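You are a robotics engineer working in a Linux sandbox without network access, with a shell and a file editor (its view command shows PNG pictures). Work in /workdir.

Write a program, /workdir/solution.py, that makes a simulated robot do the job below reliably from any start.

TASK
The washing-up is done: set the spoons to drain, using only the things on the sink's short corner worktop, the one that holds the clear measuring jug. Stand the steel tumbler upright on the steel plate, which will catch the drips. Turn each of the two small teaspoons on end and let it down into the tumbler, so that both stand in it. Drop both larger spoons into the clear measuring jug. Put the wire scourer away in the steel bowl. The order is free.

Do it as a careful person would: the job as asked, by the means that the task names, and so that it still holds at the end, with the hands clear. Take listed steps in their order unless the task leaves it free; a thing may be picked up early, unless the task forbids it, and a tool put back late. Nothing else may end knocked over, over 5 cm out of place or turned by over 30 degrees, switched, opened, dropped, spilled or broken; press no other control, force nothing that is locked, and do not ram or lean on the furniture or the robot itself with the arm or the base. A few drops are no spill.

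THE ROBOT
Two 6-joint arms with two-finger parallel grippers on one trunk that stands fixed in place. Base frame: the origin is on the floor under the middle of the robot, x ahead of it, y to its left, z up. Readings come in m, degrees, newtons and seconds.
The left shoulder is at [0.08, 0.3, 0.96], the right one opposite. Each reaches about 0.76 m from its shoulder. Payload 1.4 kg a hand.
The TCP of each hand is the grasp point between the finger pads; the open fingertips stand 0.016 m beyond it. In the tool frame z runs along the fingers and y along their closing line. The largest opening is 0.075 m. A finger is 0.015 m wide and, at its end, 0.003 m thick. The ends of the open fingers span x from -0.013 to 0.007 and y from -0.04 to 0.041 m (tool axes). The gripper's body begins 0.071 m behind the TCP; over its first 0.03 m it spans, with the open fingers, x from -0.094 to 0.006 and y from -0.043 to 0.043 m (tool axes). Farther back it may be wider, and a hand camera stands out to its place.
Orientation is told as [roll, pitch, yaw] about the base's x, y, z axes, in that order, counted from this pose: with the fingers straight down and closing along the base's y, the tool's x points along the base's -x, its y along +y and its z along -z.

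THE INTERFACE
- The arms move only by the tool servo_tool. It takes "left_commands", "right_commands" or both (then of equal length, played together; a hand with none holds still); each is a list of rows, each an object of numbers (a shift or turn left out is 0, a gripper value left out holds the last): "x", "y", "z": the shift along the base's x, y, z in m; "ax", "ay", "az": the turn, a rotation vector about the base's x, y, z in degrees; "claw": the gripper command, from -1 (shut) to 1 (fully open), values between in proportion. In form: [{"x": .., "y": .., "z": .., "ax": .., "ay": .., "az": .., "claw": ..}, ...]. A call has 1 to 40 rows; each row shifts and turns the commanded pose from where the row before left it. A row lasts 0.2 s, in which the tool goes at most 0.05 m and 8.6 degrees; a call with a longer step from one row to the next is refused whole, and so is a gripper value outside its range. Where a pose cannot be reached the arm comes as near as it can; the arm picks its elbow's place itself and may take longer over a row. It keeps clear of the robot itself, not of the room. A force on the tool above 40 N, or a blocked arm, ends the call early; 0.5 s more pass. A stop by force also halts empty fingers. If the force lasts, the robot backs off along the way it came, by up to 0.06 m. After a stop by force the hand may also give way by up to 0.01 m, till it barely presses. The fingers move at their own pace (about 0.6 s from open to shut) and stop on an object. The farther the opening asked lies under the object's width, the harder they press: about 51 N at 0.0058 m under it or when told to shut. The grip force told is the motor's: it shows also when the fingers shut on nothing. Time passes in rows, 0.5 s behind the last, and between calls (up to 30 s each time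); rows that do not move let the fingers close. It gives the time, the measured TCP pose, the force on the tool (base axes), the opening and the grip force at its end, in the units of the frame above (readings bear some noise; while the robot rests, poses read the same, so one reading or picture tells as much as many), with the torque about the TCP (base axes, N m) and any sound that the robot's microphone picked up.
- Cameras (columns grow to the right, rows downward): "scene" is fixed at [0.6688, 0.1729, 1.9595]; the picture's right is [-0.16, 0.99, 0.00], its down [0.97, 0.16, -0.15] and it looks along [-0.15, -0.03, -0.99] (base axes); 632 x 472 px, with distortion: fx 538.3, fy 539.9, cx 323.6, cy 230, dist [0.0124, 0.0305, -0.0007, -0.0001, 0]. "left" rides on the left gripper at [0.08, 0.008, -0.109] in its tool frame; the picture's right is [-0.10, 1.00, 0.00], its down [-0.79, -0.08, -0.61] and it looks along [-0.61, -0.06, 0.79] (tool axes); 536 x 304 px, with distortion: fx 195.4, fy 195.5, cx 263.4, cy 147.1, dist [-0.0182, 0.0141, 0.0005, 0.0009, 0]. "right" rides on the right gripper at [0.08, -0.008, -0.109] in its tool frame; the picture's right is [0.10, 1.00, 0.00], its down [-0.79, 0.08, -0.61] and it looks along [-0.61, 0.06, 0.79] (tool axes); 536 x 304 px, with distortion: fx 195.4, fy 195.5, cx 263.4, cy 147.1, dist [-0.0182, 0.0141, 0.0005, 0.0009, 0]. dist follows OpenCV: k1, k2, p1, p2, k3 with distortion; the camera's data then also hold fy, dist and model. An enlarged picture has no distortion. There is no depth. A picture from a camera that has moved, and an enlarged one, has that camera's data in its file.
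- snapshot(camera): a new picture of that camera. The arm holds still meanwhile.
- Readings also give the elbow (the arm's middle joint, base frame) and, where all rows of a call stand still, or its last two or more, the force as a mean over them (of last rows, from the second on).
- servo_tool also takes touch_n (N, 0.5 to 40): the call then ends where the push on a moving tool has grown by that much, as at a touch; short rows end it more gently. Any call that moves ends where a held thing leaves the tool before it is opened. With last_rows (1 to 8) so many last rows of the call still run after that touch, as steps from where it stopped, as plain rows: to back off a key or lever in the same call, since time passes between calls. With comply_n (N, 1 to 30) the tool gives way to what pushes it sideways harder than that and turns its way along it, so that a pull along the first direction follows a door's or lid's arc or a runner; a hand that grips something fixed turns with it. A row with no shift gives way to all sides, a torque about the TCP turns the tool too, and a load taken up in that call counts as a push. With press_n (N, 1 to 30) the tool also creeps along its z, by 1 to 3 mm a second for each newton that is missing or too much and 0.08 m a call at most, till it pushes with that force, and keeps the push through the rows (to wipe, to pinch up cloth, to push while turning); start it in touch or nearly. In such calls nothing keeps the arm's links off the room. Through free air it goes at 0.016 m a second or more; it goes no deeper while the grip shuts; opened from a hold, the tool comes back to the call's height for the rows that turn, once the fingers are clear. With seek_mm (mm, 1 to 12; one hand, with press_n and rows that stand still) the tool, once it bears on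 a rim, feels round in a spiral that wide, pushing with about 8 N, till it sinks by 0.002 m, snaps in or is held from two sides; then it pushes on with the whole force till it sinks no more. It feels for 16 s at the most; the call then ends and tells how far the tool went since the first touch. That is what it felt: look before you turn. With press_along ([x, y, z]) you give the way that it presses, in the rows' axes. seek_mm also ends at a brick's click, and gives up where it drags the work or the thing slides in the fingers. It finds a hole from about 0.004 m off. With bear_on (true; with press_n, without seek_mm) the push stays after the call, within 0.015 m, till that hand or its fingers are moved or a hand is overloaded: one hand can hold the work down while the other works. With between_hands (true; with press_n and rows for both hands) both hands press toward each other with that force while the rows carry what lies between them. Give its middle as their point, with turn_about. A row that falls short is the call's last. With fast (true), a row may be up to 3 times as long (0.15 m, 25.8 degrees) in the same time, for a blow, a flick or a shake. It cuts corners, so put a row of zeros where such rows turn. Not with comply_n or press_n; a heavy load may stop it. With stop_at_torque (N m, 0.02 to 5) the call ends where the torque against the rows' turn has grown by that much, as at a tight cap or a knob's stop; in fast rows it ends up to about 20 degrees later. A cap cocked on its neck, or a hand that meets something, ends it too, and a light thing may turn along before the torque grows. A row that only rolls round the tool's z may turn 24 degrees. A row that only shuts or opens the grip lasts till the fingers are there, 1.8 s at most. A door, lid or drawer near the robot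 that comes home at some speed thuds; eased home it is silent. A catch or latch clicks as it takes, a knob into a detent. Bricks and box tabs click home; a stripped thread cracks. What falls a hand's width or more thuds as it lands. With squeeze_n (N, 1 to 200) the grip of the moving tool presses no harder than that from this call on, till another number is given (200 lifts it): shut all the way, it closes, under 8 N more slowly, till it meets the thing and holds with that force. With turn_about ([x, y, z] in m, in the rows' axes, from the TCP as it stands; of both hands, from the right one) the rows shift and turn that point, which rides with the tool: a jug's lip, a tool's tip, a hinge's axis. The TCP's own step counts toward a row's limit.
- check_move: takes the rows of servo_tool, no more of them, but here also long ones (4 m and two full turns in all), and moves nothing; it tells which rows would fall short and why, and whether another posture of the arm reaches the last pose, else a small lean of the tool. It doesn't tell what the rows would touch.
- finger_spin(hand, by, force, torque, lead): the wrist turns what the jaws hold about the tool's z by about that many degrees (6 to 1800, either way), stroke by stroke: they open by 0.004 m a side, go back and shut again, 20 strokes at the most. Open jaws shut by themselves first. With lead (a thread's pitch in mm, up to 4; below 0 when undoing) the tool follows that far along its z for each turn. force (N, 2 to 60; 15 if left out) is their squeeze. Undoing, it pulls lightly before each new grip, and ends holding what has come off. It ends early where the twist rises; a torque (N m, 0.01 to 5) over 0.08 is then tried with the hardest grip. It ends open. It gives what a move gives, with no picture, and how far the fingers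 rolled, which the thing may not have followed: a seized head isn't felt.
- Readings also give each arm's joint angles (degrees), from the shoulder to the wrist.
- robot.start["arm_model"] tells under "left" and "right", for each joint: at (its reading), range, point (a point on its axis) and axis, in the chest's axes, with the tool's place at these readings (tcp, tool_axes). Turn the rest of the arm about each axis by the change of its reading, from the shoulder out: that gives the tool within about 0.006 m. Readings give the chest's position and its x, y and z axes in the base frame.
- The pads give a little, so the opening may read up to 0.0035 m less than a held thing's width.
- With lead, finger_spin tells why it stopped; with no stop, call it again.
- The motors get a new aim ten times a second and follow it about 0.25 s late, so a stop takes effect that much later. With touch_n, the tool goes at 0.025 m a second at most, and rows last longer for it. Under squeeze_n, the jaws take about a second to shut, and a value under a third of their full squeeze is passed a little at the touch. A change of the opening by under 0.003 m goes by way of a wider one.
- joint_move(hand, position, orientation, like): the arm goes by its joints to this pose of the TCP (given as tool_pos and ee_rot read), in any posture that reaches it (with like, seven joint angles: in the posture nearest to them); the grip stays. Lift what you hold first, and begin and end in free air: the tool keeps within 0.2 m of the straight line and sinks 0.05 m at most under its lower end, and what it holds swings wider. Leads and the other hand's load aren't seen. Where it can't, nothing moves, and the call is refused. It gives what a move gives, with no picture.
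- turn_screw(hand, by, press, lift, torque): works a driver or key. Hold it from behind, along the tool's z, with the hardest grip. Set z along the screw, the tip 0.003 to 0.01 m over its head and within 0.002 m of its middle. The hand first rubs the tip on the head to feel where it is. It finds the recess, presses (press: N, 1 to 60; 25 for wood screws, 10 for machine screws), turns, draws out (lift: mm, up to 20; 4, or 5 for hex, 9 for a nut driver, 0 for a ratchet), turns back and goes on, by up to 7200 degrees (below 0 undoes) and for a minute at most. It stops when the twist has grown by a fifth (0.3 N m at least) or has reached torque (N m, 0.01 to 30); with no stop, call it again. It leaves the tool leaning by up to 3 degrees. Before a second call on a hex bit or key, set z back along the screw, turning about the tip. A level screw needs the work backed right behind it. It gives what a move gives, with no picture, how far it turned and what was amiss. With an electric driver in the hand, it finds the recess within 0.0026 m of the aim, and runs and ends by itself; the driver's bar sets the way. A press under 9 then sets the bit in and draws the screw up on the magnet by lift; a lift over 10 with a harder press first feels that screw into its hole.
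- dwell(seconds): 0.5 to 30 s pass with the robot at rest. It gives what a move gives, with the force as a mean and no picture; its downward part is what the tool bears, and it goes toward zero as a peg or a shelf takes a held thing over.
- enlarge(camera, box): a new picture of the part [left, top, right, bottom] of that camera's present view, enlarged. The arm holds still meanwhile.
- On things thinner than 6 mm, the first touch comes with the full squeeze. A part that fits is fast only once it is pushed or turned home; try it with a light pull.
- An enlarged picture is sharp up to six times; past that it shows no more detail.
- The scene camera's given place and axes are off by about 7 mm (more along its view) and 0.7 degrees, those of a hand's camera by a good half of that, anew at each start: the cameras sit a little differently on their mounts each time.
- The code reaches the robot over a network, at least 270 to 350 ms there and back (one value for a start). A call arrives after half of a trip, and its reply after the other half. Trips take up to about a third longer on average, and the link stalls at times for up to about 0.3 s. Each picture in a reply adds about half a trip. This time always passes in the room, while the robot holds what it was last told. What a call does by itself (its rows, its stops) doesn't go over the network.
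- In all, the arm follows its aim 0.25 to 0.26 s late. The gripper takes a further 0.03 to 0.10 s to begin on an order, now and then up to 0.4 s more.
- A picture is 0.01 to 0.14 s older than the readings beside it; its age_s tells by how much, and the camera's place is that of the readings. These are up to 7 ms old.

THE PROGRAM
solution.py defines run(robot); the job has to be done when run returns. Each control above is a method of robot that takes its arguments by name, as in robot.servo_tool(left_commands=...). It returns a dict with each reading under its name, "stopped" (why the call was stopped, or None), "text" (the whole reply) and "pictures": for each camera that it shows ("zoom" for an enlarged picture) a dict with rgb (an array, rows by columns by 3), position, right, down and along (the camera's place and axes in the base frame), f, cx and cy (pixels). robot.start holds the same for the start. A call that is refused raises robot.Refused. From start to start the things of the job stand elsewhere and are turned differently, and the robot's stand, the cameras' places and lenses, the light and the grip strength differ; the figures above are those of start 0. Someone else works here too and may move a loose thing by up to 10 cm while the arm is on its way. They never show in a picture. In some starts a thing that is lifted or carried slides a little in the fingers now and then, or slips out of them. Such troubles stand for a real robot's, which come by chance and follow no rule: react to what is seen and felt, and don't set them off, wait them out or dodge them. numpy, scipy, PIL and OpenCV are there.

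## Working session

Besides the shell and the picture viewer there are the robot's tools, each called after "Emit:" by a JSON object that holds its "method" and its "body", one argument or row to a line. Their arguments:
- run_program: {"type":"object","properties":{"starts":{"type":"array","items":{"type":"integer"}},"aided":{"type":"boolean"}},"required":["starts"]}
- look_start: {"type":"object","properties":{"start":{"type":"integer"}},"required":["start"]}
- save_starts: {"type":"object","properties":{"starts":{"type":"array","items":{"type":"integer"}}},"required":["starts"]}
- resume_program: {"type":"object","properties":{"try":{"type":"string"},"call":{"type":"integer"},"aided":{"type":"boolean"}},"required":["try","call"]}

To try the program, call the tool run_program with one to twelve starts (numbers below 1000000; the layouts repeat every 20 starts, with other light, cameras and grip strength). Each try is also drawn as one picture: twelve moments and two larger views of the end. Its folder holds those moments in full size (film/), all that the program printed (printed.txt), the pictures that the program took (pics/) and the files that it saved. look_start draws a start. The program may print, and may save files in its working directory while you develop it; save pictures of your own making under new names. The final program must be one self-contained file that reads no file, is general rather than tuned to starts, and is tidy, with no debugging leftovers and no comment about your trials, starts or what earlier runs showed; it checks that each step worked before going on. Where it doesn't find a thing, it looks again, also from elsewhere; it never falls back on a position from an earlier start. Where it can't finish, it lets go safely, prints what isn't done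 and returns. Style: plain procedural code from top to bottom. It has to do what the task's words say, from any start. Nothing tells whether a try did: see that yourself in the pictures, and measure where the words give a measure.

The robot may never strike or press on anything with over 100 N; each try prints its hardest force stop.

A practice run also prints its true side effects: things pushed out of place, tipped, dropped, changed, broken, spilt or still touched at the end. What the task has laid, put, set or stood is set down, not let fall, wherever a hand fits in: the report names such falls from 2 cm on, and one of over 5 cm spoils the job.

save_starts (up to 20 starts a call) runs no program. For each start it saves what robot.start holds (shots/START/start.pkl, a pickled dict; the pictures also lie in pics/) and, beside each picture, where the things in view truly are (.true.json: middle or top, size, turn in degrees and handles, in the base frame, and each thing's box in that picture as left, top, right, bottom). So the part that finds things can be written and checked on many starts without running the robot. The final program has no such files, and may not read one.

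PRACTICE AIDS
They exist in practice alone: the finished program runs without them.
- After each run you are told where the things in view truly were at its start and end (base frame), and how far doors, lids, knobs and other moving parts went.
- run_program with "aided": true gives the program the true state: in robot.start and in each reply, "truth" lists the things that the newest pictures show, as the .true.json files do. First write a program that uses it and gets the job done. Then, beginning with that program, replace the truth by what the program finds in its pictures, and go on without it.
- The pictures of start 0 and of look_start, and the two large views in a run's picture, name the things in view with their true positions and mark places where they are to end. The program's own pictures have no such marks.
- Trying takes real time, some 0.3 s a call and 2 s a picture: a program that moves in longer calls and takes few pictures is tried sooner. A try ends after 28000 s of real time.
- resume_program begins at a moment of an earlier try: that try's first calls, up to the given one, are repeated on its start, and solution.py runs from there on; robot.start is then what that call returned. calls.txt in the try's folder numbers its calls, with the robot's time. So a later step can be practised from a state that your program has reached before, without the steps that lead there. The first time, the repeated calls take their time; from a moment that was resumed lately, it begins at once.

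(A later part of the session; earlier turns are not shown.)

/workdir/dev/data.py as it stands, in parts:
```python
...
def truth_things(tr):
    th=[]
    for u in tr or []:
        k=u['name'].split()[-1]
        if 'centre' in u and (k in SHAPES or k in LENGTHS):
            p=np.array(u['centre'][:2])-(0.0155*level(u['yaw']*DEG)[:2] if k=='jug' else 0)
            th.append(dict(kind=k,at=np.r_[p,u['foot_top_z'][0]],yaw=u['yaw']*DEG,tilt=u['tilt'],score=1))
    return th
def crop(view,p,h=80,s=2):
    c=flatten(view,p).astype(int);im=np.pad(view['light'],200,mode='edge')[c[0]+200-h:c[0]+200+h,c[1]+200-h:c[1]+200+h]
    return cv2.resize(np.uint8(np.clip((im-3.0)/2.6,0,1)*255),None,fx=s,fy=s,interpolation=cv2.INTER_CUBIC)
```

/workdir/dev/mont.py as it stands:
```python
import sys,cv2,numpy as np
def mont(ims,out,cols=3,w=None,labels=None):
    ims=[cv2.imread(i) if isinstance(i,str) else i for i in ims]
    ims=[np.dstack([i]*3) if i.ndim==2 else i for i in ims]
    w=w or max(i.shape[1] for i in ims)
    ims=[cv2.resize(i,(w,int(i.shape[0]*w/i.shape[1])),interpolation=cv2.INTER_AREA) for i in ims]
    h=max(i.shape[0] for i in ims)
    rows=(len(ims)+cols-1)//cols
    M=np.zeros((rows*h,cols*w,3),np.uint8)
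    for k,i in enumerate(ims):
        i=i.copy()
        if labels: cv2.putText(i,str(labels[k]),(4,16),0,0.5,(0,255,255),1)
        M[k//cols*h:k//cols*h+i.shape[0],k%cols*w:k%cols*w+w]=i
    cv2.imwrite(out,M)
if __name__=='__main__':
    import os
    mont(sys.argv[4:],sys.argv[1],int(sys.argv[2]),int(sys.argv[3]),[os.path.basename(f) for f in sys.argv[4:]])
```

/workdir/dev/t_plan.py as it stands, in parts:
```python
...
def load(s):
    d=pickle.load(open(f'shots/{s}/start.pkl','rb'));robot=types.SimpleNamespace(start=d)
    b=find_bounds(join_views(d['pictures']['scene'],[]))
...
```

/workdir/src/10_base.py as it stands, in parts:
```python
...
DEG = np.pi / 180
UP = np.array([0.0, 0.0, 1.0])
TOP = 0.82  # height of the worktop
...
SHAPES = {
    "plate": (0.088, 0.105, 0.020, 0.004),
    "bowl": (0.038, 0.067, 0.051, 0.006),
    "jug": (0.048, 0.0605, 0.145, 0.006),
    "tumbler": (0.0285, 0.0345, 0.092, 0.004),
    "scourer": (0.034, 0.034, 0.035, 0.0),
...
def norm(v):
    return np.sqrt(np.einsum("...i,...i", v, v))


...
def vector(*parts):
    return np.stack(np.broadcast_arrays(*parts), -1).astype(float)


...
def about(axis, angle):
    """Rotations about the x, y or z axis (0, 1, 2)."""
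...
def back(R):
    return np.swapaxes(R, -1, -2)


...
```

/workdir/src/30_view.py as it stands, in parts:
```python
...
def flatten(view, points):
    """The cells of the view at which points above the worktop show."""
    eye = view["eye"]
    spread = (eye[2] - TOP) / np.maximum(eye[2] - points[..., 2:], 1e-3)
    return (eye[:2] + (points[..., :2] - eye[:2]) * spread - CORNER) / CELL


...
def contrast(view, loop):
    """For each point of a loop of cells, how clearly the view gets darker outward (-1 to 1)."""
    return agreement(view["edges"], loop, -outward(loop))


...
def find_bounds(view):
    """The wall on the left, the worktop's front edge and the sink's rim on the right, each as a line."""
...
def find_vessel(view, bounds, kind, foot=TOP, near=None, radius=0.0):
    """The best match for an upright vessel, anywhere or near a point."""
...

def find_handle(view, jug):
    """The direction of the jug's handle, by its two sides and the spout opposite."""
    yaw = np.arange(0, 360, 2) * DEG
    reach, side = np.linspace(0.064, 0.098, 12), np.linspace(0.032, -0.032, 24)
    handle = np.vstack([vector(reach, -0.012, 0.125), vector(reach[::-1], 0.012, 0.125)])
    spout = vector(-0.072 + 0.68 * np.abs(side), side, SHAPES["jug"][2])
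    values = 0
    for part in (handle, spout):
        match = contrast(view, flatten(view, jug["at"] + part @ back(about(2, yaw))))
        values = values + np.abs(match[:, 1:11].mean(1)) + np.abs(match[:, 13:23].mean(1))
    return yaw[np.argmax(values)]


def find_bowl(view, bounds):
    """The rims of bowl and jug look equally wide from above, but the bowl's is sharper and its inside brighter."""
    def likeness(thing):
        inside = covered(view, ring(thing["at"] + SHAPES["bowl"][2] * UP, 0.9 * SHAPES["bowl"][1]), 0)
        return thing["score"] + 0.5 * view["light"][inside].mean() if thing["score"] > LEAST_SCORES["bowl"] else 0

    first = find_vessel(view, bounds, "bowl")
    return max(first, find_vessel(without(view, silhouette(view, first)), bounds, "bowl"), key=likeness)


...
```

```bash
cd /workdir && cat dev/data.py dev/t_all.py dev/t_plan.py dev/show.py dev/tl.py dev/mkdata.py; ls dev/data runs; ls runs/010* | head -30
```

```text
import sys,pickle,glob,os,time; sys.path.insert(0,'/workdir/dev')
for f in sorted(glob.glob('/workdir/src/*.py')): exec(open(f).read())
from mont import mont
np.set_printoptions(precision=3,suppress=True,linewidth=170)
def load(f):
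    d=pickle.load(open(f,'rb'));l=d['light'].astype(np.float32)
    return make_view(d['eye'],l,np.unpackbits(d['seen'])[:l.size].reshape(l.shape)>0),d['truth']
def truth_things(tr):
    th=[]
    for u in tr or []:
        k=u['name'].split()[-1]
        if 'centre' in u and (k in SHAPES or k in LENGTHS):
            p=np.array(u['centre'][:2])-(0.0155*level(u['yaw']*DEG)[:2] if k=='jug' else 0)
            th.append(dict(kind=k,at=np.r_[p,u['foot_top_z'][0]],yaw=u['yaw']*DEG,tilt=u['tilt'],score=1))
    return th
def crop(view,p,h=80,s=2):
    c=flatten(view,p).astype(int);im=np.pad(view['light'],200,mode='edge')[c[0]+200-h:c[0]+200+h,c[1]+200-h:c[1]+200+h]
    return cv2.resize(np.uint8(np.clip((im-3.0)/2.6,0,1)*255),None,fx=s,fy=s,interpolation=cv2.INTER_CUBIC)
exec(open('dev/data.py').read())
ims=[];lab=[]
part=int(os.environ.get('PART',-1))
for n,f in enumerate(sorted(glob.glob('dev/data/*'))):
    if len(sys.argv)>1 and not any(a in f for a in sys.argv[1:]): continue
    if part>=0 and n%2!=part: continue
    v,tr=load(f);th=truth_things(tr);b=find_bounds(v);t0=time.time()
    scene={'bounds':b,'things':[],'put away':{},'dropped':True};find_things(v,scene);found=scene['things'];o=f[9:-4];off=found[0]['at']-[t for t in th if t['kind']=='plate'][0]['at']
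    for t in found:
        c=[u for u in th if u['kind']==t['kind']];u=min(c,key=lambda u:norm((u['at']+off-t['at'])[:2]));e=norm((u['at']+off-t['at'])[:2])
        o+=f" {t['kind'][:3]} {t['score']:.2f}"
        if t.get('face_down'): o+='d'
        if e>0.015: o+=f"!{e*1000:.0f}"+'['+','.join(f"{inside_by(b,k,t['at'])*1000:.0f}" for k in b)+']'
        if t['kind']=='jug':
            d=((t['yaw']-u['yaw'])/DEG+180)%360-180
            if abs(d)>12: o+=f' yaw!{d:.0f}'
    n=sum(u['kind'] in LENGTHS and u['at'][2]<0.823 and abs(u['tilt'])%180<20 for u in th)
    print(o,'| lying',n,'%.1fs'%(time.time()-t0),flush=True)
    if len(sys.argv)>1: ims.append(np.dstack([np.uint8(np.clip((v['light']-3)/2.6,0,1)*255)[50:800,50:950]]*3));lab.append(f[9:-4])
if ims: mont(ims,'view/a.png',2,800,lab)
import sys,pickle,glob,json,time,types; sys.path.insert(0,'dev')
for f in sorted(glob.glob('src/*.py')): exec(open(f).read())
np.set_printoptions(precision=3,suppress=True,linewidth=160)
def from_truth(tr):
    th=[]
    for u in tr:
        k=u['name'].split()[-1]
        if 'centre' in u and (k in SHAPES or k in LENGTHS):
            p=np.array(u['centre'][:2])-(0.0155*level(u['yaw']*DEG)[:2] if k=='jug' else 0)
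            th.append(dict(kind=k,at=np.r_[p,TOP],yaw=u['yaw']*DEG,score=1))
    return th
def load(s):
    d=pickle.load(open(f'shots/{s}/start.pkl','rb'));robot=types.SimpleNamespace(start=d)
    b=find_bounds(join_views(d['pictures']['scene'],[]))
    b['wall']=(round((b['wall'][0]+.6*b['wall'][1]+(0.02 if s==14 else -0.008))/0.05)*0.05,0)
    return robot,dict(bounds=b,dropped=False,things=from_truth(json.load(open(f'shots/{s}/pics/000_scene.true.json'))['things']))
def describe(h,scene):
    if h is None: return 'NONE'
    t=h['thing'];s=f"{t['kind'][:3]} {h['arm']['side'][0]} c{h['cost']:.1f}/{h['total']:.1f} b{h['pitch']/DEG:.0f}"
    if t['kind'] in LENGTHS: s+=f" e{h['end']} l{norm(lower_end(h))*100:.0f} g{np.arcsin(sideways(h))/DEG:.0f}"
    if h['target'] is None: return s+' RELAY'
    (p,R),c=plan_release(h,apart_from(scene,t),h['target']);tg=h['target']
    fall=(p[-1]+h['load']@R[-1].T)[:,2].min()-tg['at'][2]-SHAPES[tg['kind']][3]
    return s+f" p{-np.arcsin(R[-1][2,2])/DEG:.0f} f{fall*1000:.0f}"
if __name__=='__main__':
  for s in map(int,sys.argv[1:]) if len(sys.argv)>1 else range(20):
    robot,scene=load(s);arms=[make_arm(robot,'left'),make_arm(robot,'right')];t0=time.time();o=[]
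    for a in arms: a['errors'][3]=2*DEG
    get=lambda k:[t for t in scene['things'] if t['kind']==k]
    for kind,tk in (('scourer','bowl'),('tumbler','plate'),('spoon','jug'),('teaspoon','tumbler')):
        for t in get(kind):
            tg=get(tk)[0];h=plan_step(arms if kind=='scourer' else arms[:1],scene,t,tg);o.append(describe(h,scene))
            if kind=='tumbler':
                (p,R),c=plan_release(h,apart_from(scene,t),tg);t['at']=p[-1]+R[-1]@lower_end(h);o[-1]+=f" s{norm(t['at']-tg['at'])*1000:.0f}"
            else: scene=apart_from(scene,t);tg['spoons']=kind in LENGTHS
    print(s,' | '.join(o),'%.0fs'%(time.time()-t0),flush=True)
import sys,pickle;sys.path.insert(0,'/workdir/dev')
from mont import mont
import numpy as np
L=pickle.load(open(sys.argv[1]+'/log.pkl','rb'))
sel=sys.argv[2].split(',');ims=[];lab=[]
for i,(n,kw,r) in enumerate(L):
    if r.get('pictures') and n!='start' and (n in sel or str(i) in sel or (n=='snapshot' and kw['camera'] in sel)):
        ims.append(np.uint8(255*(list(r['pictures'].values())[0]['rgb'][...,::-1]/255.)**0.7));lab.append(f'{i} {n}')
mont(ims,'/workdir/view/a.png',int(sys.argv[3]),int(sys.argv[4]),lab);print(lab)
import sys,pickle,numpy as np
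np.set_printoptions(precision=3,suppress=True,linewidth=170)
L=pickle.load(open(sys.argv[1]+'/log.pkl','rb'));kind=sys.argv[2];a,b=int(sys.argv[3]),int(sys.argv[4])
p=None
for i,(n,kw,r) in enumerate(L):
    if 'left_tool_pos' in r: p=np.array(r['left_tool_pos']);t=r['clock'];w=r['left_gripper_width']
    if a<=i<=b:
        print(i,n,kw.get('camera',len(kw.get('left_commands',[]))),t,p,w,list((r.get('pictures') or {}).keys()),[(u['centre'],u['yaw'],u['tilt'],round(float(np.linalg.norm(u['centre']-p)),3)) for u in r.get('truth') or [] if 'centre' in u and u['name'].split()[-1]==kind and np.linalg.norm(u['centre']-p)<0.3])
import sys,pickle,glob,os
for f in sorted(glob.glob('src/[13]*.py')): exec(open(f).read())
for f in sorted(glob.glob('runs/*/log.pkl')):
    name=f.split('/')[1]
    if name<'005' or glob.glob(f'dev/data/{name}_*'): continue
    L=pickle.load(open(f,'rb'))
    if len(L[0])==2: L=[('enlarge' if t=='tile' else 'x',{'camera':'scene'},r) for t,r in L]
    for i,(n,kw,r) in enumerate(L):
        if n!='start' and 'scene' in (r.get('pictures') or {}):
            t=[]
            for m,k,s in L[i+1:]:
                if m!='enlarge' or k['camera']!='scene': break
                t.append(s['pictures']['zoom'])
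            if len(t)>=4:
                v=join_views(r['pictures']['scene'],t)
                pickle.dump(dict(eye=v['eye'],light=v['light'].astype(np.float16),seen=np.packbits(rectify(r['pictures']['scene'])[1]),truth=r.get('truth')),open(f'dev/data/{name}_{i:03d}.pkl','wb'))
dev/data:
005_start20_004.pkl
005_start23_004.pkl
005_start27_004.pkl
005_start33_004.pkl
006_start40_004.pkl
007_start41_004.pkl
007_start42_004.pkl
008_start1_003.pkl
008_start1_154.pkl
009_start0_003.pkl
009_start0_186.pkl
009_start2_003.pkl
009_start2_145.pkl
009_start3_003.pkl
009_start3_134.pkl
009_start4_003.pkl
009_start4_152.pkl
009_start5_003.pkl
009_start5_167.pkl
009_start6_003.pkl
009_start6_189.pkl
009_start7_003.pkl
009_start7_161.pkl
009_start8_003.pkl
009_start8_172.pkl
010_start10_003.pkl
010_start10_187.pkl
010_start11_003.pkl
010_start11_185.pkl
010_start12_003.pkl
010_start12_162.pkl
010_start13_003.pkl
010_start13_170.pkl
010_start14_003.pkl
010_start14_157.pkl
010_start15_003.pkl
010_start15_165.pkl
010_start16_003.pkl
010_start16_182.pkl
010_start17_003.pkl
010_start17_188.pkl
010_start18_003.pkl
010_start19_003.pkl
010_start19_164.pkl
010_start9_003.pkl
010_start9_177.pkl

runs:
002_start13
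003_start0
004_start0
005_start20
005_start23
005_start27
005_start33
006_start40
007_start41
007_start42
008_start1
009_start0
009_start2
009_start3
009_start4
009_start5
009_start6
009_start7
009_start8
010_start10
010_start11
010_start12
010_start13
010_start14
010_start15
010_start16
010_start17
010_start18
010_start19
010_start9
runs/010_start10:
calls.txt
film
film.png
log.pkl
out.txt
pics
printed.txt
solution.py

runs/010_start11:
calls.txt
film
film.png
log.pkl
out.txt
pics
printed.txt
solution.py

runs/010_start12:
calls.txt
film
film.png
log.pkl
out.txt
pics
printed.txt
solution.py
```

```bash
cd /workdir && cat > dev/t_jug.py <<'EOF'
exec(open('dev/data.py').read())
ims=[];lab=[]
def curves(view,jug):
    yaw = np.arange(0, 360, 2) * DEG
    reach, side = np.linspace(0.064, 0.098, 12), np.linspace(0.032, -0.032, 24)
    handle = np.vstack([vector(reach, -0.012, 0.125), vector(reach[::-1], 0.012, 0.125)])
    spout = vector(-0.072 + 0.68 * np.abs(side), side, SHAPES["jug"][2])
    o=[]
    for part in (handle, spout):
        match = contrast(view, flatten(view, jug["at"] + part @ back(about(2, yaw))))
        o+=[match[:, 1:11].mean(1),match[:, 13:23].mean(1)]
    return np.array(o)
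for f in sorted(glob.glob('dev/data/*')):
    if not (f.endswith('003.pkl') or f.endswith('004.pkl')): continue
    v,tr=load(f);th=truth_things(tr);b=find_bounds(v)
    u=[t for t in th if t['kind']=='jug'][0]
    j=find_vessel(v,b,'jug',TOP,u['at'],0.04)
    c=curves(v,j);tot=np.abs(c).sum(0);i=int(round(u['yaw']/DEG/2))%180
    near=[(i+k)%180 for k in range(-4,5)];i=near[np.argmax(tot[near])]
    far=[k for k in range(180) if min((k-i)%180,(i-k)%180)>10];k=far[np.argmax(tot[far])]
    print(f[9:-4],c[:,i].round(2),round(tot[i],2),'| rival',(k-i)*2%360,c[:,k].round(2),round(tot[k],2))
    ims.append(np.dstack([crop(v,j['at']+0.12*UP,130,1)]*3));lab.append(f[9:-8])
mont(ims,'view/a.png',7,260,lab)
EOF
python3 dev/t_jug.py & (python3 dev/t_plan.py 6 13 17 19 0 1 2 3 > /tmp/plan1.txt 2>&1); wait; cat /tmp/plan1.txt
```

```text
005_start20_004 [0.26 0.8  0.59 0.55] 2.2 | rival 92 [ 0.25 -0.2   0.41  0.35] 1.21
005_start23_004 [0.05 0.52 0.44 0.75] 1.76 | rival 244 [-0.17 -0.09  0.44  0.45] 1.16
005_start27_004 [ 0.24  0.77  0.61 -0.22] 1.85 | rival 42 [-0.08 -0.1  -0.28  0.78] 1.24
005_start33_004 [0.09 0.7  0.36 0.65] 1.8 | rival 236 [0.21 0.14 0.37 0.47] 1.19
006_start40_004 [0.34 0.65 0.06 0.39] 1.46 | rival 304 [-0.11 -0.25  0.5   0.51] 1.37
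007_start41_004 [0.37 0.76 0.09 0.48] 1.71 | rival 112 [ 0.22 -0.13  0.83 -0.18] 1.35
007_start42_004 [0.72 0.28 0.47 0.36] 1.83 | rival 270 [-0.02  0.13  0.58  0.43] 1.17
008_start1_003 [0.25 0.51 0.01 0.44] 1.21 | rival 112 [ 0.14 -0.09  0.83 -0.15] 1.21
009_start0_003 [0.46 0.83 0.72 0.66] 2.67 | rival 104 [ 0.08 -0.1   0.42  0.37] 0.97
009_start2_003 [0.32 0.76 0.59 0.68] 2.35 | rival 52 [0.17 0.27 0.37 0.36] 1.17
009_start3_003 [0.26 0.74 0.52 0.75] 2.27 | rival 200 [0.19 0.28 0.26 0.48] 1.21
009_start4_003 [0.47 0.77 0.16 0.24] 1.65 | rival 138 [0.16 0.15 0.56 0.4 ] 1.27
009_start5_003 [ 0.77  0.72 -0.39 -0.32] 2.21 | rival 24 [-0.01  0.17 -0.31  0.83] 1.33
009_start6_003 [0.5  0.8  0.6  0.62] 2.52 | rival 220 [ 0.23 -0.2   0.31  0.34] 1.08
009_start7_003 [ 0.66  0.3  -0.47  0.23] 1.67 | rival 292 [ 0.23 -0.02  0.75 -0.15] 1.14
009_start8_003 [0.76 0.33 0.78 0.17] 2.04 | rival 68 [ 0.14 -0.27  0.41  0.57] 1.39
010_start10_003 [0.77 0.19 0.54 0.5 ] 2.01 | rival 216 [ 0.03 -0.07  0.54  0.57] 1.2
010_start11_003 [0.06 0.75 0.59 0.76] 2.16 | rival 64 [-0.09 -0.13  0.46  0.59] 1.27
010_start12_003 [0.64 0.24 0.78 0.17] 1.83 | rival 292 [-0.16  0.19 -0.1   0.83] 1.28
010_start13_003 [0.16 0.6  0.52 0.26] 1.54 | rival 182 [0.16 0.24 0.3  0.37] 1.07
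010_start14_003 [ 0.2   0.59 -0.45 -0.44] 1.68 | rival 336 [ 0.07 -0.08  0.83 -0.1 ] 1.08
010_start15_003 [0.71 0.18 0.67 0.71] 2.27 | rival 50 [ 0.2  -0.1   0.46  0.15] 0.92
010_start16_003 [0.48 0.51 0.03 0.76] 1.77 | rival 84 [ 0.12 -0.06  0.82 -0.02] 1.02
010_start17_003 [0.34 0.66 0.45 0.69] 2.14 | rival 230 [0.07 0.11 0.53 0.52] 1.22
010_start18_003 [ 0.35  0.65 -0.03  0.61] 1.65 | rival 230 [0.3  0.22 0.39 0.37] 1.28
010_start19_003 [0.33 0.84 0.01 0.47] 1.65 | rival 140 [-0.11  0.13  0.61  0.51] 1.35
010_start9_003 [0.67 0.08 0.04 0.66] 1.45 | rival 90 [-0.09 -0.2   0.44  0.45] 1.18
6 sco r c1.0/6.6 b60 p32 f11 | tum l c3.7/4.0 b25 p25 f0 s20 | spo l c2.4/4.3 b-30 e-1 l16 g-10 p-12 f20 | spo l c0.8/0.9 b-10 e-1 l16 g0 p2 f6 | tea l c1.7/2.3 b10 e1 l10 g0 p22 f6 | tea l c0.6/0.9 b-10 e-1 l12 g0 p2 f6 17s
13 sco l c0.0/0.6 b60 p68 f2 | tum l c0.0/0.0 b25 p25 f0 s4 | spo l c0.7/2.0 b-10 e1 l14 g0 p8 f20 | spo l c0.7/2.0 b-10 e1 l14 g0 p8 f20 | tea l c2.8/4.4 b0 e1 l9 g10 p18 f13 | tea l c0.5/0.8 b0 e-1 l12 g0 p12 f6 22s
17 sco r c1.0/3.2 b70 p50 f5 | tum l c0.2/0.6 b25 p25 f0 s20 | spo l c0.8/1.3 b-10 e-1 l16 g0 p-10 f6 | spo l c0.6/3.3 b-20 e1 l14 g0 p-8 f30 | tea l c0.9/12.8 b-20 e1 l7 g5 p10 f30 | tea l c0.7/2.7 b-10 e1 l9 g0 p8 f13 20s
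19 sco l c0.0/7.6 b60 p28 f11 | tum l c2.2/2.2 b25 p25 f0 s4 | spo l c2.4/4.4 b-30 e-1 l16 g-10 p-12 f13 | spo l c0.4/4.7 b-20 e1 l13 g0 p10 f30 | tea l c0.7/2.7 b-10 e1 l9 g0 p8 f13 | tea l c0.6/1.0 b-10 e-1 l12 g0 p8 f6 22s
0 sco r c1.0/5.5 b60 p36 f8 | tum l c0.0/0.0 b25 p25 f0 s4 | spo l c1.8/2.1 b-20 e-1 l16 g-5 p-8 f6 | spo l c0.7/2.3 b-10 e1 l14 g0 p8 f20 | tea l c1.4/2.0 b20 e1 l9 g0 p32 f6 | tea l c1.3/1.9 b0 e1 l10 g0 p12 f6 22s
1 sco l c0.0/1.5 b60 p56 f5 | tum l c1.0/1.0 b30 p30 f0 s4 | spo l c0.6/0.9 b-10 e-1 l16 g0 p-4 f6 | spo l c0.7/2.1 b-10 e1 l14 g0 p8 f20 | tea l c1.1/1.7 b0 e1 l10 g0 p12 f6 | tea l c0.5/0.8 b0 e-1 l12 g0 p12 f6 17s
2 sco l c0.0/1.9 b60 p52 f5 | tum l c0.0/0.0 b30 p30 f0 s4 | spo l c0.9/1.3 b-20 e-1 l16 g0 p-14 f6 | spo l c1.1/1.6 b-20 e-1 l16 g0 p-20 f6 | tea l c0.7/0.9 b0 e-1 l12 g0 p12 f6 | tea l c0.6/1.0 b-10 e-1 l12 g0 p8 f6 14s
3 sco l c0.0/1.5 b60 p56 f5 | tum l c1.5/2.4 b20 p20 f0 s20 | spo l c0.4/1.6 b0 e1 l13 g0 p12 f20 | spo l c0.7/2.0 b-10 e1 l14 g0 p8 f20 | tea l c0.7/2.7 b-10 e1 l9 g0 p8 f13 | tea l c0.6/1.0 b-10 e-1 l12 g0 p-4 f6 19s
```

View /workdir/view/a.png

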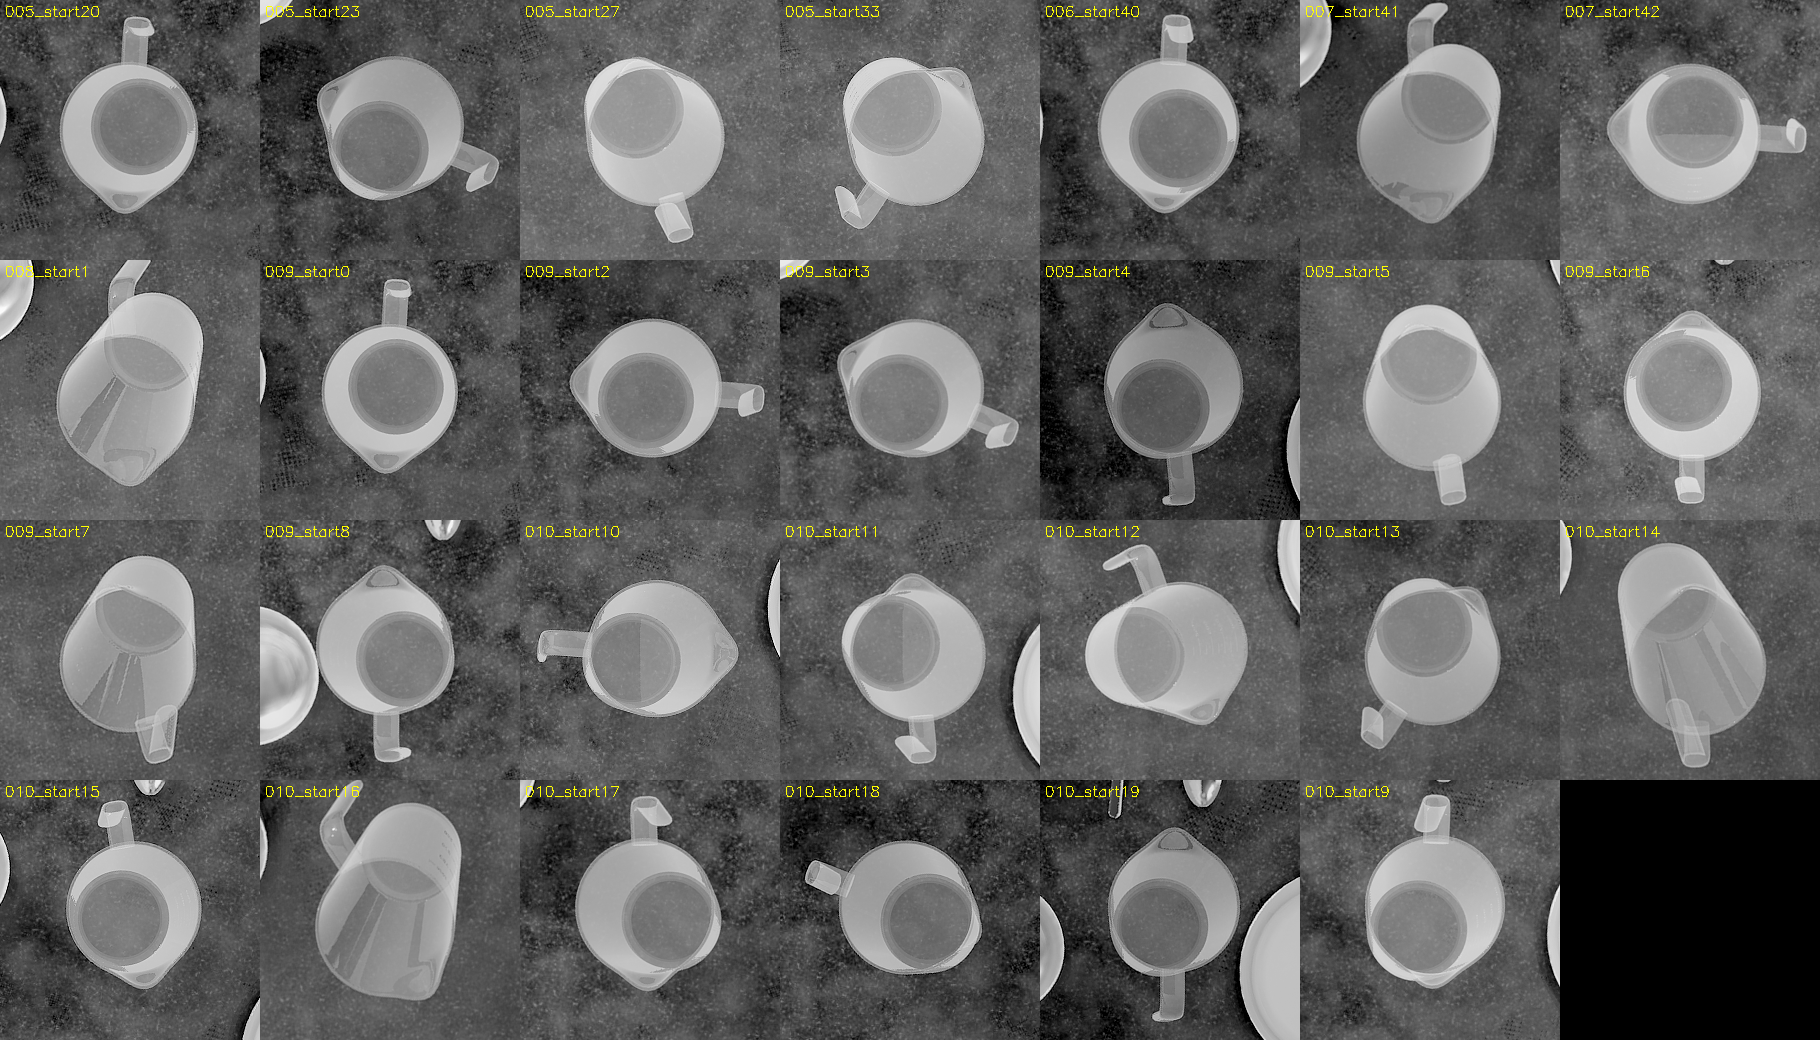

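```bash
cd /workdir && python3 - <<'EOF'
import re
s=open('src/30_view.py').read()
old=s[s.index('def find_handle'):s.index('def find_bowl')]
new='''def find_handle(view, jug):
    """The direction of the jug's handle, by its two sides and the spout opposite."""
    def sides(loop):
        match = contrast(view, flatten(view, jug["at"] + loop @ back(about(2, yaw))))
        return vector(match[:, 1:11].mean(1), match[:, 13:23].mean(1))

    yaw = np.arange(0, 360, 2) * DEG
    reach, side = np.linspace(0.064, 0.098, 12), np.linspace(0.032, -0.032, 24)
    handle = np.max([sides(np.vstack([vector(reach, -half, 0.125), vector(reach[::-1], half, 0.125)]))
                     for half in (0.0095, 0.011, 0.0125)], 0)
    spout = sides(vector(-0.072 + 0.68 * np.abs(side), side, SHAPES["jug"][2]))
    return yaw[np.argmax(handle.sum(1) + handle.min(1) + np.abs(spout).mean(1))]


'''
open('src/30_view.py','w').write(s.replace(old,new))
s=open('dev/t_jug.py').read()
s=s[:s.index('def curves')]+'''
src=open('src/30_view.py').read();src=src[src.index('def find_handle'):src.index('def find_bowl')].replace('find_handle','curve').replace('yaw[np.argmax(','((').replace('mean(1))]','mean(1)))')
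exec(src)
for f in sorted(glob.glob('dev/data/*')):
    v,tr=load(f);th=truth_things(tr);b=find_bounds(v)
    u=[t for t in th if t['kind']=='jug'][0]
    j=find_vessel(v,b,'jug',TOP,u['at'],0.04)
    tot=curve(v,j);i=int(round(u['yaw']/DEG/2))%180
    near=[(i+k)%180 for k in range(-4,5)];i=near[np.argmax(tot[near])]
    far=[k for k in range(180) if min((k-i)%180,(i-k)%180)>10];k=far[np.argmax(tot[far])]
    print(f[9:-4],round(tot[i],2),round(tot[k],2),end=' | ')
'''
open('dev/t_jug.py','w').write(s)
EOF
python3 dev/t_jug.py & (python3 dev/t_plan.py 4 5 7 8 9 10 11 12 14 15 16 18 > /tmp/plan1.txt 2>&1); wait; echo; cat /tmp/plan1.txt
```

```text
005_start20_004 2.48 1.05 | 005_start23_004 1.89 1.02 | 005_start27_004 1.65 0.89 | 005_start33_004 1.86 0.92 | 006_start40_004 1.8 1.04 | 007_start41_004 1.79 0.88 | 007_start42_004 1.91 0.93 | 008_start1_003 1.37 0.81 | 008_start1_154 1.39 0.8 | 009_start0_003 2.98 0.92 | 009_start0_186 2.89 0.92 | 009_start2_003 2.02 1.03 | 009_start2_145 1.98 1.01 | 009_start3_003 1.95 1.21 | 009_start3_134 1.86 1.16 | 009_start4_003 2.15 1.05 | 009_start4_152 2.17 1.0 | 009_start5_003 2.59 0.85 | 009_start5_167 2.55 0.94 | 009_start6_003 2.3 0.97 | 009_start6_189 2.56 0.89 | 009_start7_003 1.6 0.81 | 009_start7_161 1.56 0.79 | 009_start8_003 2.04 1.01 | 009_start8_172 1.99 1.07 | 010_start10_003 2.61 0.9 | 010_start10_187 2.65 0.83 | 010_start11_003 2.01 1.02 | 010_start11_185 1.66 1.03 | 010_start12_003 2.36 0.95 | 010_start12_162 2.31 0.91 | 010_start13_003 1.59 0.93 | 010_start13_170 1.53 0.91 | 010_start14_003 1.81 0.76 | 010_start14_157 1.45 0.8 | 010_start15_003 2.13 0.94 | 010_start15_165 2.12 0.86 | 010_start16_003 1.86 0.8 | 010_start16_182 1.87 0.76 | 010_start17_003 2.06 1.02 | 010_start17_188 2.08 1.01 | 010_start18_003 2.62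 1.08 | 010_start19_003 2.35 1.1 | 010_start19_164 2.39 1.11 | 010_start9_003 1.81 1.04 | 010_start9_177 1.72 1.21 | 
4 sco r c1.0/5.5 b60 p36 f8 | tum l c1.1/1.4 b25 p25 f0 s11 | spo l c0.7/2.0 b-10 e1 l14 g0 p8 f20 | spo l c1.6/2.8 b-20 e1 l15 g0 p-8 f20 | tea l c1.0/1.3 b10 e-1 l11 g0 p16 f6 | tea l c1.1/1.8 b0 e1 l10 g0 p12 f6 21s
5 sco l c0.0/4.8 b60 p36 f8 | tum l c0.0/0.0 b25 p25 f0 s4 | spo l c0.7/2.0 b-10 e1 l14 g0 p8 f20 | spo l c0.6/0.8 b-10 e-1 l16 g0 p-4 f6 | tea l c1.8/6.2 b-30 e-1 l12 g0 p-0 f20 | tea l c0.5/0.8 b0 e-1 l12 g0 p12 f6 19s
7 sco l c0.0/2.8 b60 p44 f5 | tum l c0.0/0.0 b35 p35 f0 s4 | spo l c0.6/0.8 b-10 e-1 l16 g0 p2 f6 | spo l c0.6/0.9 b-10 e-1 l16 g0 p-4 f6 | tea l c0.5/0.8 b0 e-1 l12 g0 p12 f6 | tea l c0.5/0.8 b0 e-1 l12 g0 p12 f6 13s
8 sco r c1.0/9.0 b60 p28 f15 | tum l c1.2/1.8 b20 p20 f0 s20 | spo l c2.4/4.3 b-30 e-1 l16 g-10 p-12 f20 | spo l c0.7/2.0 b-10 e1 l14 g0 p8 f20 | tea l c0.6/0.9 b-10 e-1 l12 g0 p2 f6 | tea l c0.6/1.0 b-10 e-1 l12 g0 p-4 f6 20s
9 sco l c0.0/7.5 b50 p30 f11 | tum l c0.0/0.4 b25 p25 f0 s20 | spo l c2.5/4.9 b-30 e-1 l16 g10 p-18 f13 | spo l c0.9/1.7 b-20 e-1 l16 g0 p-14 f6 | tea l c0.6/0.9 b-10 e-1 l12 g0 p2 f6 | tea l c0.7/2.7 b-10 e1 l9 g0 p8 f13 14s
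10 sco r c1.0/3.6 b70 p46 f5 | tum l c0.0/0.0 b35 p35 f0 s4 | spo l c0.6/0.8 b-10 e-1 l16 g0 p-4 f6 | spo l c0.7/2.2 b-10 e1 l14 g0 p8 f20 | tea l c0.7/2.7 b-10 e1 l9 g0 p8 f13 | tea l c0.6/1.0 b-10 e-1 l12 g0 p8 f6 16s
11 sco l c0.0/6.4 b50 p30 f11 | tum l c0.0/0.0 b25 p25 f0 s4 | spo l c0.7/2.0 b-10 e1 l14 g0 p8 f20 | spo l c0.7/2.0 b-10 e1 l14 g0 p8 f20 | tea l c1.5/1.8 b-10 e-1 l12 g0 p8 f6 | tea l c0.6/1.0 b-10 e-1 l12 g0 p8 f6 21s
12 sco l c0.0/0.8 b50 p62 f2 | tum l c0.0/0.0 b25 p25 f0 s4 | spo l c0.6/0.8 b-10 e-1 l16 g0 p2 f6 | spo l c0.7/2.6 b-10 e1 l14 g0 p2 f20 | tea l c1.1/1.7 b0 e1 l10 g0 p12 f6 | tea l c0.5/0.8 b0 e-1 l12 g0 p12 f6 15s
14 sco l c0.0/2.8 b60 p44 f5 | tum l c2.4/3.1 b25 p25 f0 s30 | spo l c0.6/0.7 b-10 e-1 l16 g0 p2 f6 | spo l c0.7/2.0 b-10 e1 l14 g0 p8 f20 | tea l c1.1/1.7 b0 e1 l10 g0 p12 f6 | tea l c0.5/0.8 b0 e-1 l12 g0 p6 f6 16s
15 sco l c0.0/0.6 b70 p66 f2 | tum l c0.1/0.1 b30 p30 f0 s11 | spo l c4.2/6.8 b-30 e-1 l16 g-10 p-6 f13 | spo l c0.5/0.6 b0 e-1 l16 g0 p12 f6 | tea l c0.5/0.8 b0 e-1 l12 g0 p12 f6 | tea l c0.6/0.9 b-10 e-1 l12 g0 p2 f6 15s
16 sco r c1.0/5.2 b50 p38 f8 | tum l c1.1/1.1 b30 p30 f0 s4 | spo l c0.6/0.7 b-10 e-1 l16 g0 p2 f6 | spo l c0.9/1.0 b-20 e-1 l16 g0 p-8 f6 | tea l c0.5/0.8 b0 e-1 l12 g0 p12 f6 | tea l c0.6/1.0 b-10 e-1 l12 g0 p8 f6 16s
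18 sco r c1.0/2.8 b60 p52 f5 | tum l c0.1/0.1 b25 p25 f0 s4 | spo l c0.9/1.4 b-20 e-1 l16 g0 p-20 f6 | spo l c0.9/1.9 b-20 e-1 l16 g0 p-26 f6 | tea l c1.7/2.3 b0 e1 l10 g0 p12 f6 | tea l c0.6/1.0 b-10 e-1 l12 g0 p8 f6 11s
```

```bash
cd /workdir && for d in runs/009_start* runs/010_start*; do echo "== $d"; python3 - "$d" <<'EOF'
import sys,re
import numpy as np
cur=None;a=None
for l in open(sys.argv[1]+'/out.txt'):
    m=re.match(r'(scourer|tumbler|spoon|teaspoon) (left|right) (.*)',l)
    if m: cur=m.group(1)+' '+' '.join(m.group(3).split()[2:6]);a=None
    m=re.search(r'(closed|entry) .*truth-in-hand \[(.*?)\] tilt (\S+)',l)
    if m:
        v=np.array(m.group(2).split(),float)
        if m.group(1)=='closed': a=v
        elif a is not None and np.linalg.norm(v-a)>4: print('  ',cur,a,'->',v,'tilt',m.group(3))
    if l.startswith(('STOP','MOVED','FAIL','TEXT')): print('  ',cur,l[:150].strip())
EOF
done
```

```text
== runs/009_start0
   scourer beta 60 end -1 [10.1  3.4 -2.9] -> [ 7.1 -1.5 -2.7] tilt 24
   tumbler beta 25 end -1 [28.7 -0.6  1.6] -> [29.6  0.5  5.7] tilt 1
   spoon beta -10 end -1 MOVED spoon [ 715.  123. 1084.] tilt 77 from [439. 200. 863.] hand 0.105 n 91 t 199.6
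   spoon beta -10 end -1 [73.9 -4.8  0.8] -> [61.6 -6.5 -0.9] tilt 78
   spoon beta -10 end -1 MOVED spoon [ 713.  120. 1033.] tilt 78 from [ 715.  123. 1084.] hand 0.107 n 97 t 206.9
   spoon beta -10 end -1 MOVED spoon [703. 123. 962.] tilt 78 from [ 713.  120. 1033.] hand 0.104 n 98 t 210.9
   spoon beta -10 end -1 MOVED spoon [701. 124. 929.] tilt 78 from [703. 123. 962.] hand 0.104 n 99 t 212.9
   spoon beta -10 end -1 MOVED spoon [716. 130. 903.] tilt 55 from [701. 124. 929.] hand 0.133 n 101 t 215.0
   spoon beta 0 end 1 [51.1 -4.7  8.9] -> [39.2 -8.4  6.9] tilt 85
   spoon beta 0 end 1 MOVED spoon [708. 111. 905.] tilt 64 from [716. 130. 903.] hand 0.102 n 127 t 270.7
   teaspoon beta 0 end 1 [37.7 -0.9 10.8] -> [26.  -0.5  7.7] tilt 78
   teaspoon beta 0 end 1 [26.8 -8.8 10.9] -> [27.4 -3.   5.6] tilt 77
== runs/009_start2
   spoon beta -10 end -1 MOVED spoon [470. 223. 830.] tilt 177 from [478. 180. 829.] hand 0.17 n 78 t 158.3
   spoon beta -10 end -1 STOP 78 stopped in row 11 (left hand): the held thing left the tool; the commanded pose is now the measured one | clock: 158.3
   spoon beta -10 end -1 FAIL the left arm stopped: stopped in row 11 (left hand): the held thing left the tool; the commanded pose is now the measured one
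   spoon beta -20 end -1 [ 73.1   0.5 -15. ] -> [ 63.9   7.9 -13.5] tilt 87
   spoon beta -20 end -1 MOVED spoon [793.  87. 905.] tilt 54 from [781.  90. 928.] hand 0.108 n 102 t 211.2
   teaspoon beta -10 end -1 MOVED spoon [489. 239. 830.] tilt 177 from [470. 223. 830.] hand 0.032 n 117 t 241.1
   teaspoon beta -10 end -1 [ 51.1  24.4 -14.2] -> [ 47.5  25.4 -12.5] tilt 68
   teaspoon beta -10 end -1 MOVED tumbler [656. 332. 870.] tilt 0 from [648. 344. 876.] hand 0.134 n 124 t 256.4
   teaspoon beta -10 end -1 MOVED teaspoon [634. 370. 829.] tilt 155 from [651. 360. 919.] hand 0.158 n 127 t 260.6
   teaspoon beta 0 end -1 STOP 140 stopped in row 8 (left hand): the held thing left the tool; the commanded pose is now the measured one | clock: 289.4
   teaspoon beta 0 end -1 FAIL the left arm stopped: stopped in row 8 (left hand): the held thing left the tool; the commanded pose is now the measured one
== runs/009_start3
   tumbler beta 20 end -1 FAIL the fingers did not close on the tumbler
   spoon beta -10 end 1 [48.4  5.8  0.9] -> [44.4  1.5  2.5] tilt 84
== runs/009_start4
   scourer beta 60 end -1 [-15.5   5.   11.4] -> [-7.5 14.9 14.1] tilt 23
   tumbler beta 20 end -1 FAIL the fingers did not close on the tumbler
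   spoon beta -10 end 1 [35.8 12.6  3. ] -> [43.5 14.5  4.9] tilt 84
   teaspoon beta 0 end -1 [54.7  6.9 13.2] -> [43.4 13.7 13.4] tilt 79
   teaspoon beta 0 end -1 MOVED teaspoon [490.  32. 827.] tilt 0 from [455.  80. 900.] hand 0.123 n 122 t 265.5
   teaspoon beta 0 end 1 [16.1  7.6 10.8] -> [25.9 12.2 11.1] tilt 78
   teaspoon beta 0 end 1 MOVED teaspoon [513.  59. 828.] tilt 31 from [490.  32. 827.] hand 0.113 n 148 t 314.4
== runs/009_start5
   scourer beta 60 end -1 [-9.3 -6.2  7.8] -> [-3.7 -9.8 10.1] tilt 30
   tumbler beta 25 end -1 [ 28.  -13.1   2.9] -> [ 26.5 -10.8   6.8] tilt 0
   spoon beta -10 end 1 [ 42.7 -13.2   1.7] -> [ 44.2 -11.9   5.8] tilt 83
   spoon beta -10 end -1 [ 58.6 -12.7   0.1] -> [ 64.8 -10.4   4. ] tilt 84
   teaspoon beta 0 end -1 [ 39.1 -11.9  10.9] -> [ 43.8 -12.4  10.7] tilt 78
   teaspoon beta -30 end -1 [ 60.2  -8.9 -20.3] -> [ 50.9  -9.7 -14.9] tilt 59
== runs/009_start6
   scourer beta 50 end -1 [-1.4 15.   2.8] -> [ 0.2 14.5 -1.5] tilt 20
   tumbler beta 30 end -1 [18.6  5.5 22.6] -> [26.  12.  11.5] tilt 1
   spoon beta -30 end -1 [ 71.9  12.7 -26.5] -> [ 62.4   4.7 -28.7] tilt 86
   spoon beta -30 end -1 MOVED spoon [692. 136. 905.] tilt 55 from [675. 147. 930.] hand 0.108 n 105 t 233.7
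   spoon beta -10 end -1 [72.5 12.7 -2.5] -> [65.3  7.5 -7.6] tilt 77
   teaspoon beta -10 end -1 [41.1 10.4  4.2] -> [47.3 11.6  2.1] tilt 78
   teaspoon beta 10 end 1 [34.7 -6.7 17.7] -> [24.  10.1 14.4] tilt 86
== runs/009_start7
   scourer beta 70 end -1 [  1.8 -23.5   0.2] -> [  6.9 -22.   -2.7] tilt 24
   tumbler beta 35 end -1 [ 20.1  -2.2 -15. ] -> [ 20.9  -6.5 -12.4] tilt 1
   spoon beta -10 end -1 [ 81.2 -14.2  -4.8] -> [ 63.7 -13.  -14.5] tilt 85
   spoon beta -10 end -1 MOVED spoon [786. 177. 905.] tilt 55 from [766. 183. 927.] hand 0.107 n 91 t 184.3
   spoon beta -10 end -1 [87.8 -3.6 -4.8] -> [ 65.1 -17.6 -11.8] tilt 87
   teaspoon beta 0 end -1 [ 59.7 -14.5  10.2] -> [45.2 -8.  -5.9] tilt 78
   teaspoon beta 0 end -1 [ 62.1 -13.1   9.7] -> [48.1 -9.4 -6.3] tilt 77
== runs/009_start8
   scourer beta 50 end -1 [ 0.7 -7.8  1. ] -> [ 1.3 -5.9  5.4] tilt 24
   tumbler beta 20 end -1 [28.2 -3.5  3.6] -> [18.5 -7.3 10.2] tilt 0
   spoon beta -30 end -1 [ 63.9  -5.3 -18.9] -> [ 67.6  -4.7 -12. ] tilt 86
   spoon beta -10 end 1 [39.6 -7.8  2.7] -> [40.3 -7.6  9.3] tilt 86
   teaspoon beta -10 end -1 [45.8 -6.2  3.1] -> [47.2 -7.6  8.8] tilt 78
   teaspoon beta -20 end -1 [54.9 -8.7 -7. ] -> [54.4 -6.8 -0.1] tilt 78
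== runs/010_start10
   spoon beta -10 end 1 [48.3 -3.9  0.8] -> [44.8 -1.7  1.3] tilt 84
   teaspoon beta -10 end 1 MOVED teaspoon [463. 263. 827.] tilt 13 from [450. 230. 827.] hand 0.108 n 172 t 363.0
   teaspoon beta -10 end 1 MOVED teaspoon [454. 252. 827.] tilt 18 from [463. 263. 827.] hand 0.118 n 173 t 363.0
   teaspoon beta -10 end 1 FAIL the fingers did not close on the teaspoon
== runs/010_start11
   scourer beta 50 end -1 [ 1.4 -0.6 11.1] -> [ 5.1 -0.7 13. ] tilt 19
   spoon beta -10 end 1 [38.6  3.6  1.8] -> [40.1 -1.1  9.6] tilt 72
   spoon beta -10 end 1 [39.5 -0.2  2.8] -> [39.3 -0.4 10.1] tilt 72
   teaspoon beta -10 end -1 [42.6  0.5  4.1] -> [46.2 -0.9 12.5] tilt 72
   teaspoon beta -10 end -1 [42.6  3.5  3.2] -> [45.8 -2.1 12. ] tilt 72
== runs/010_start12
   spoon beta -10 end -1 [74.6  6.5 -3.4] -> [ 65.1   5.  -10.6] tilt 85
   spoon beta -10 end -1 MOVED spoon [791. 180. 904.] tilt 54 from [780. 182. 924.] hand 0.103 n 87 t 185.4
   teaspoon beta 0 end -1 [53.4  6.9 10.4] -> [44.5  7.6  4.6] tilt 78
   teaspoon beta 0 end 1 [35.7  7.5  9.7] -> [26.7  5.3  3. ] tilt 78
   teaspoon beta 0 end 1 MOVED spoon [366.  96. 862.] tilt 2 from [375.  92. 829.] hand 0.011 n 146 t 311.0
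   teaspoon beta 0 end 1 MOVED spoon [ 690.  422. 1066.] tilt 77 from [ 780.  184. 1082.] hand 0.019 n 147 t 319.3
   teaspoon beta 0 end 1 [-16.  456.  -54.8] -> [169.7   8.1  42.4] tilt 60
   teaspoon beta 0 end 1 MOVED spoon [ 693.  423. 1021.] tilt 77 from [ 690.  422. 1066.] hand 0.019 n 151 t 324.8
   teaspoon beta 0 end 1 MOVED spoon [691. 422. 977.] tilt 78 from [ 693.  423. 1021.] hand 0.019 n 152 t 327.2
   teaspoon beta 0 end 1 MOVED spoon [690. 423. 958.] tilt 78 from [691. 422. 977.] hand 0.019 n 153 t 329.4
   teaspoon beta 0 end 1 MOVED spoon [714. 422. 935.] tilt 62 from [690. 423. 958.] hand 0.041 n 158 t 337.9
   teaspoon beta 0 end 1 MOVED spoon [704. 409. 914.] tilt 71 from [714. 422. 935.] hand 0.098 n 159 t 341.0
== runs/010_start13
   scourer beta 60 end -1 [5.7 2.1 7.5] -> [ 8.6  1.3 10.9] tilt 13
   spoon beta -10 end 1 [44.1  4.5  1.4] -> [41.6 -0.3  5.3] tilt 84
   spoon beta -10 end 1 [44.8  3.6  0.7] -> [43.2 -0.3  5.3] tilt 84
   teaspoon beta 0 end -1 [43.3  4.8 10. ] -> [38.8  1.4 16.7] tilt 77
   teaspoon beta 0 end 1 FAIL the fingers did not close on the teaspoon
== runs/010_start14
   scourer beta 70 end -1 MOVED scourer [537.  69. 837.] tilt 0 from [500.  61. 837.] hand 0.107 n 31 t 81.1
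   scourer beta 70 end -1 FAIL the fingers did not close on the scourer
   tumbler beta 25 end -1 [16.1 14.7 28.5] -> [32.8 25.3  4.5] tilt 1
   spoon beta -10 end 1 [53.2 19.1 -0.6] -> [ 43.8  16.7 -12.8] tilt 72
   spoon beta -10 end -1 [77.5 21.3 -3.9] -> [ 65.7  19.4 -16.3] tilt 77
   teaspoon beta 0 end 1 [31.5 25.8 10.4] -> [31.6 27.3  3.5] tilt 78
   teaspoon beta 0 end -1 [54.1 22.4 10. ] -> [43.5 23.1  2.4] tilt 84
== runs/010_start15
   scourer beta 60 end -1 [-7.6  5.7 16.6] -> [-5.3 -0.5 14.7] tilt 8
   tumbler beta 30 end -1 [ 21.9 -12.3  17.7] -> [23.3 -5.2 18.2] tilt 1
   spoon beta 0 end -1 [48.1 -9.1  8.9] -> [54.2 -4.7 23.7] tilt 78
   spoon beta 0 end -1 MOVED spoon [602. 260. 902.] tilt 52 from [589. 252. 926.] hand 0.111 n 89 t 190.3
   spoon beta -30 end -1 [ 53.4  -4.  -12.3] -> [68.  -0.2 -2.3] tilt 83
   teaspoon beta 0 end -1 [29.1 -4.8 10.6] -> [40.7 -5.8 25.1] tilt 77
   teaspoon beta 0 end -1 [32.9 11.  10. ] -> [38.2 -7.4 22.9] tilt 79
== runs/010_start16
   scourer beta 60 end -1 [-1.8 -4.2 10.6] -> [ 0.9 -0.3 13.2] tilt 24
   tumbler beta 30 end -1 [24.9 -7.4  8.9] -> [21.6 -2.9 15.7] tilt 1
   spoon beta -10 end -1 [61.  -2.4 -1.4] -> [71.3 -3.1  3.6] tilt 77
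   spoon beta -10 end -1 [55.3 -4.5  0.3] -> [64.6 -2.8  3.9] tilt 78
   teaspoon beta 0 end -1 [37.8  7.6 10.8] -> [42.1 -5.3 17.4] tilt 78
   teaspoon beta -10 end -1 [43.  -4.   3.6] -> [50.5 -5.5  7.3] tilt 72
== runs/010_start17
   tumbler beta 25 end -1 [25.8  5.1 12.2] -> [28.8  3.1  9.6] tilt 1
   spoon beta -20 end -1 [ 70.1   7.1 -12.6] -> [ 70.1   1.7 -15.6] tilt 88
   spoon beta -10 end 1 [43.2  8.3  2.3] -> [45.3  4.5 -0.9] tilt 90
   teaspoon beta -10 end 1 [30.6  6.7  5.6] -> [33.3  3.   7.9] tilt 78
   teaspoon beta -30 end 1 [12.4 -0.5  8.1] -> [20.   5.7  5.8] tilt 59
== runs/010_start18
   None STOP 18 stopped in row 11 (left hand): the arm was blocked; the commanded pose is now the measured one | clock: 46.4
== runs/010_start19
   scourer beta 50 end -1 [ 2.7  2.5 10.8] -> [ 1.4  2.8 15. ] tilt 24
   tumbler beta 25 end -1 [23.3 -4.7 14.8] -> [39.1  3.9 23.7] tilt 3
   spoon beta -20 end -1 [61.5  5.3 -8.1] -> [61.6  7.2 -0.3] tilt 78
   spoon beta -20 end 1 MOVED spoon [476. 161. 829.] tilt 0 from [487. 151. 829.] hand 0.178 n 108 t 231.2
   spoon beta -20 end 1 STOP 108 stopped in row 13 (left hand): the held thing left the tool; the commanded pose is now the measured one | clock: 231.2
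   spoon beta -20 end 1 FAIL the left arm stopped: stopped in row 13 (left hand): the held thing left the tool; the commanded pose is now the measured one
   teaspoon beta -10 end -1 [42.1  3.   3.8] -> [43.5  3.7 12.6] tilt 78
   teaspoon beta -10 end 1 [19.6  7.4  8.2] -> [16.1  7.  15.9] tilt 72
== runs/010_start9
   scourer beta 50 end -1 [ 6.5 15.5  6.7] -> [12.7  9.4  2.9] tilt 20
   tumbler beta 25 end -1 [23.8  6.4 13.1] -> [28.3  6.   7.1] tilt 1
   spoon beta -30 end -1 FAIL the fingers did not close on the spoon
   spoon beta -10 end -1 [63.3 13.4  4.1] -> [66.1  8.3 -1.3] tilt 84
   spoon beta -10 end -1 MOVED spoon [774. 211. 902.] tilt 52 from [749. 212. 940.] hand 0.125 n 122 t 229.3
   teaspoon beta -10 end -1 [47.6 10.   4. ] -> [51.   6.3  5.8] tilt 77
   teaspoon beta -10 end 1 [11.8  6.6  9. ] -> [20.8  3.3 10. ] tilt 72
```

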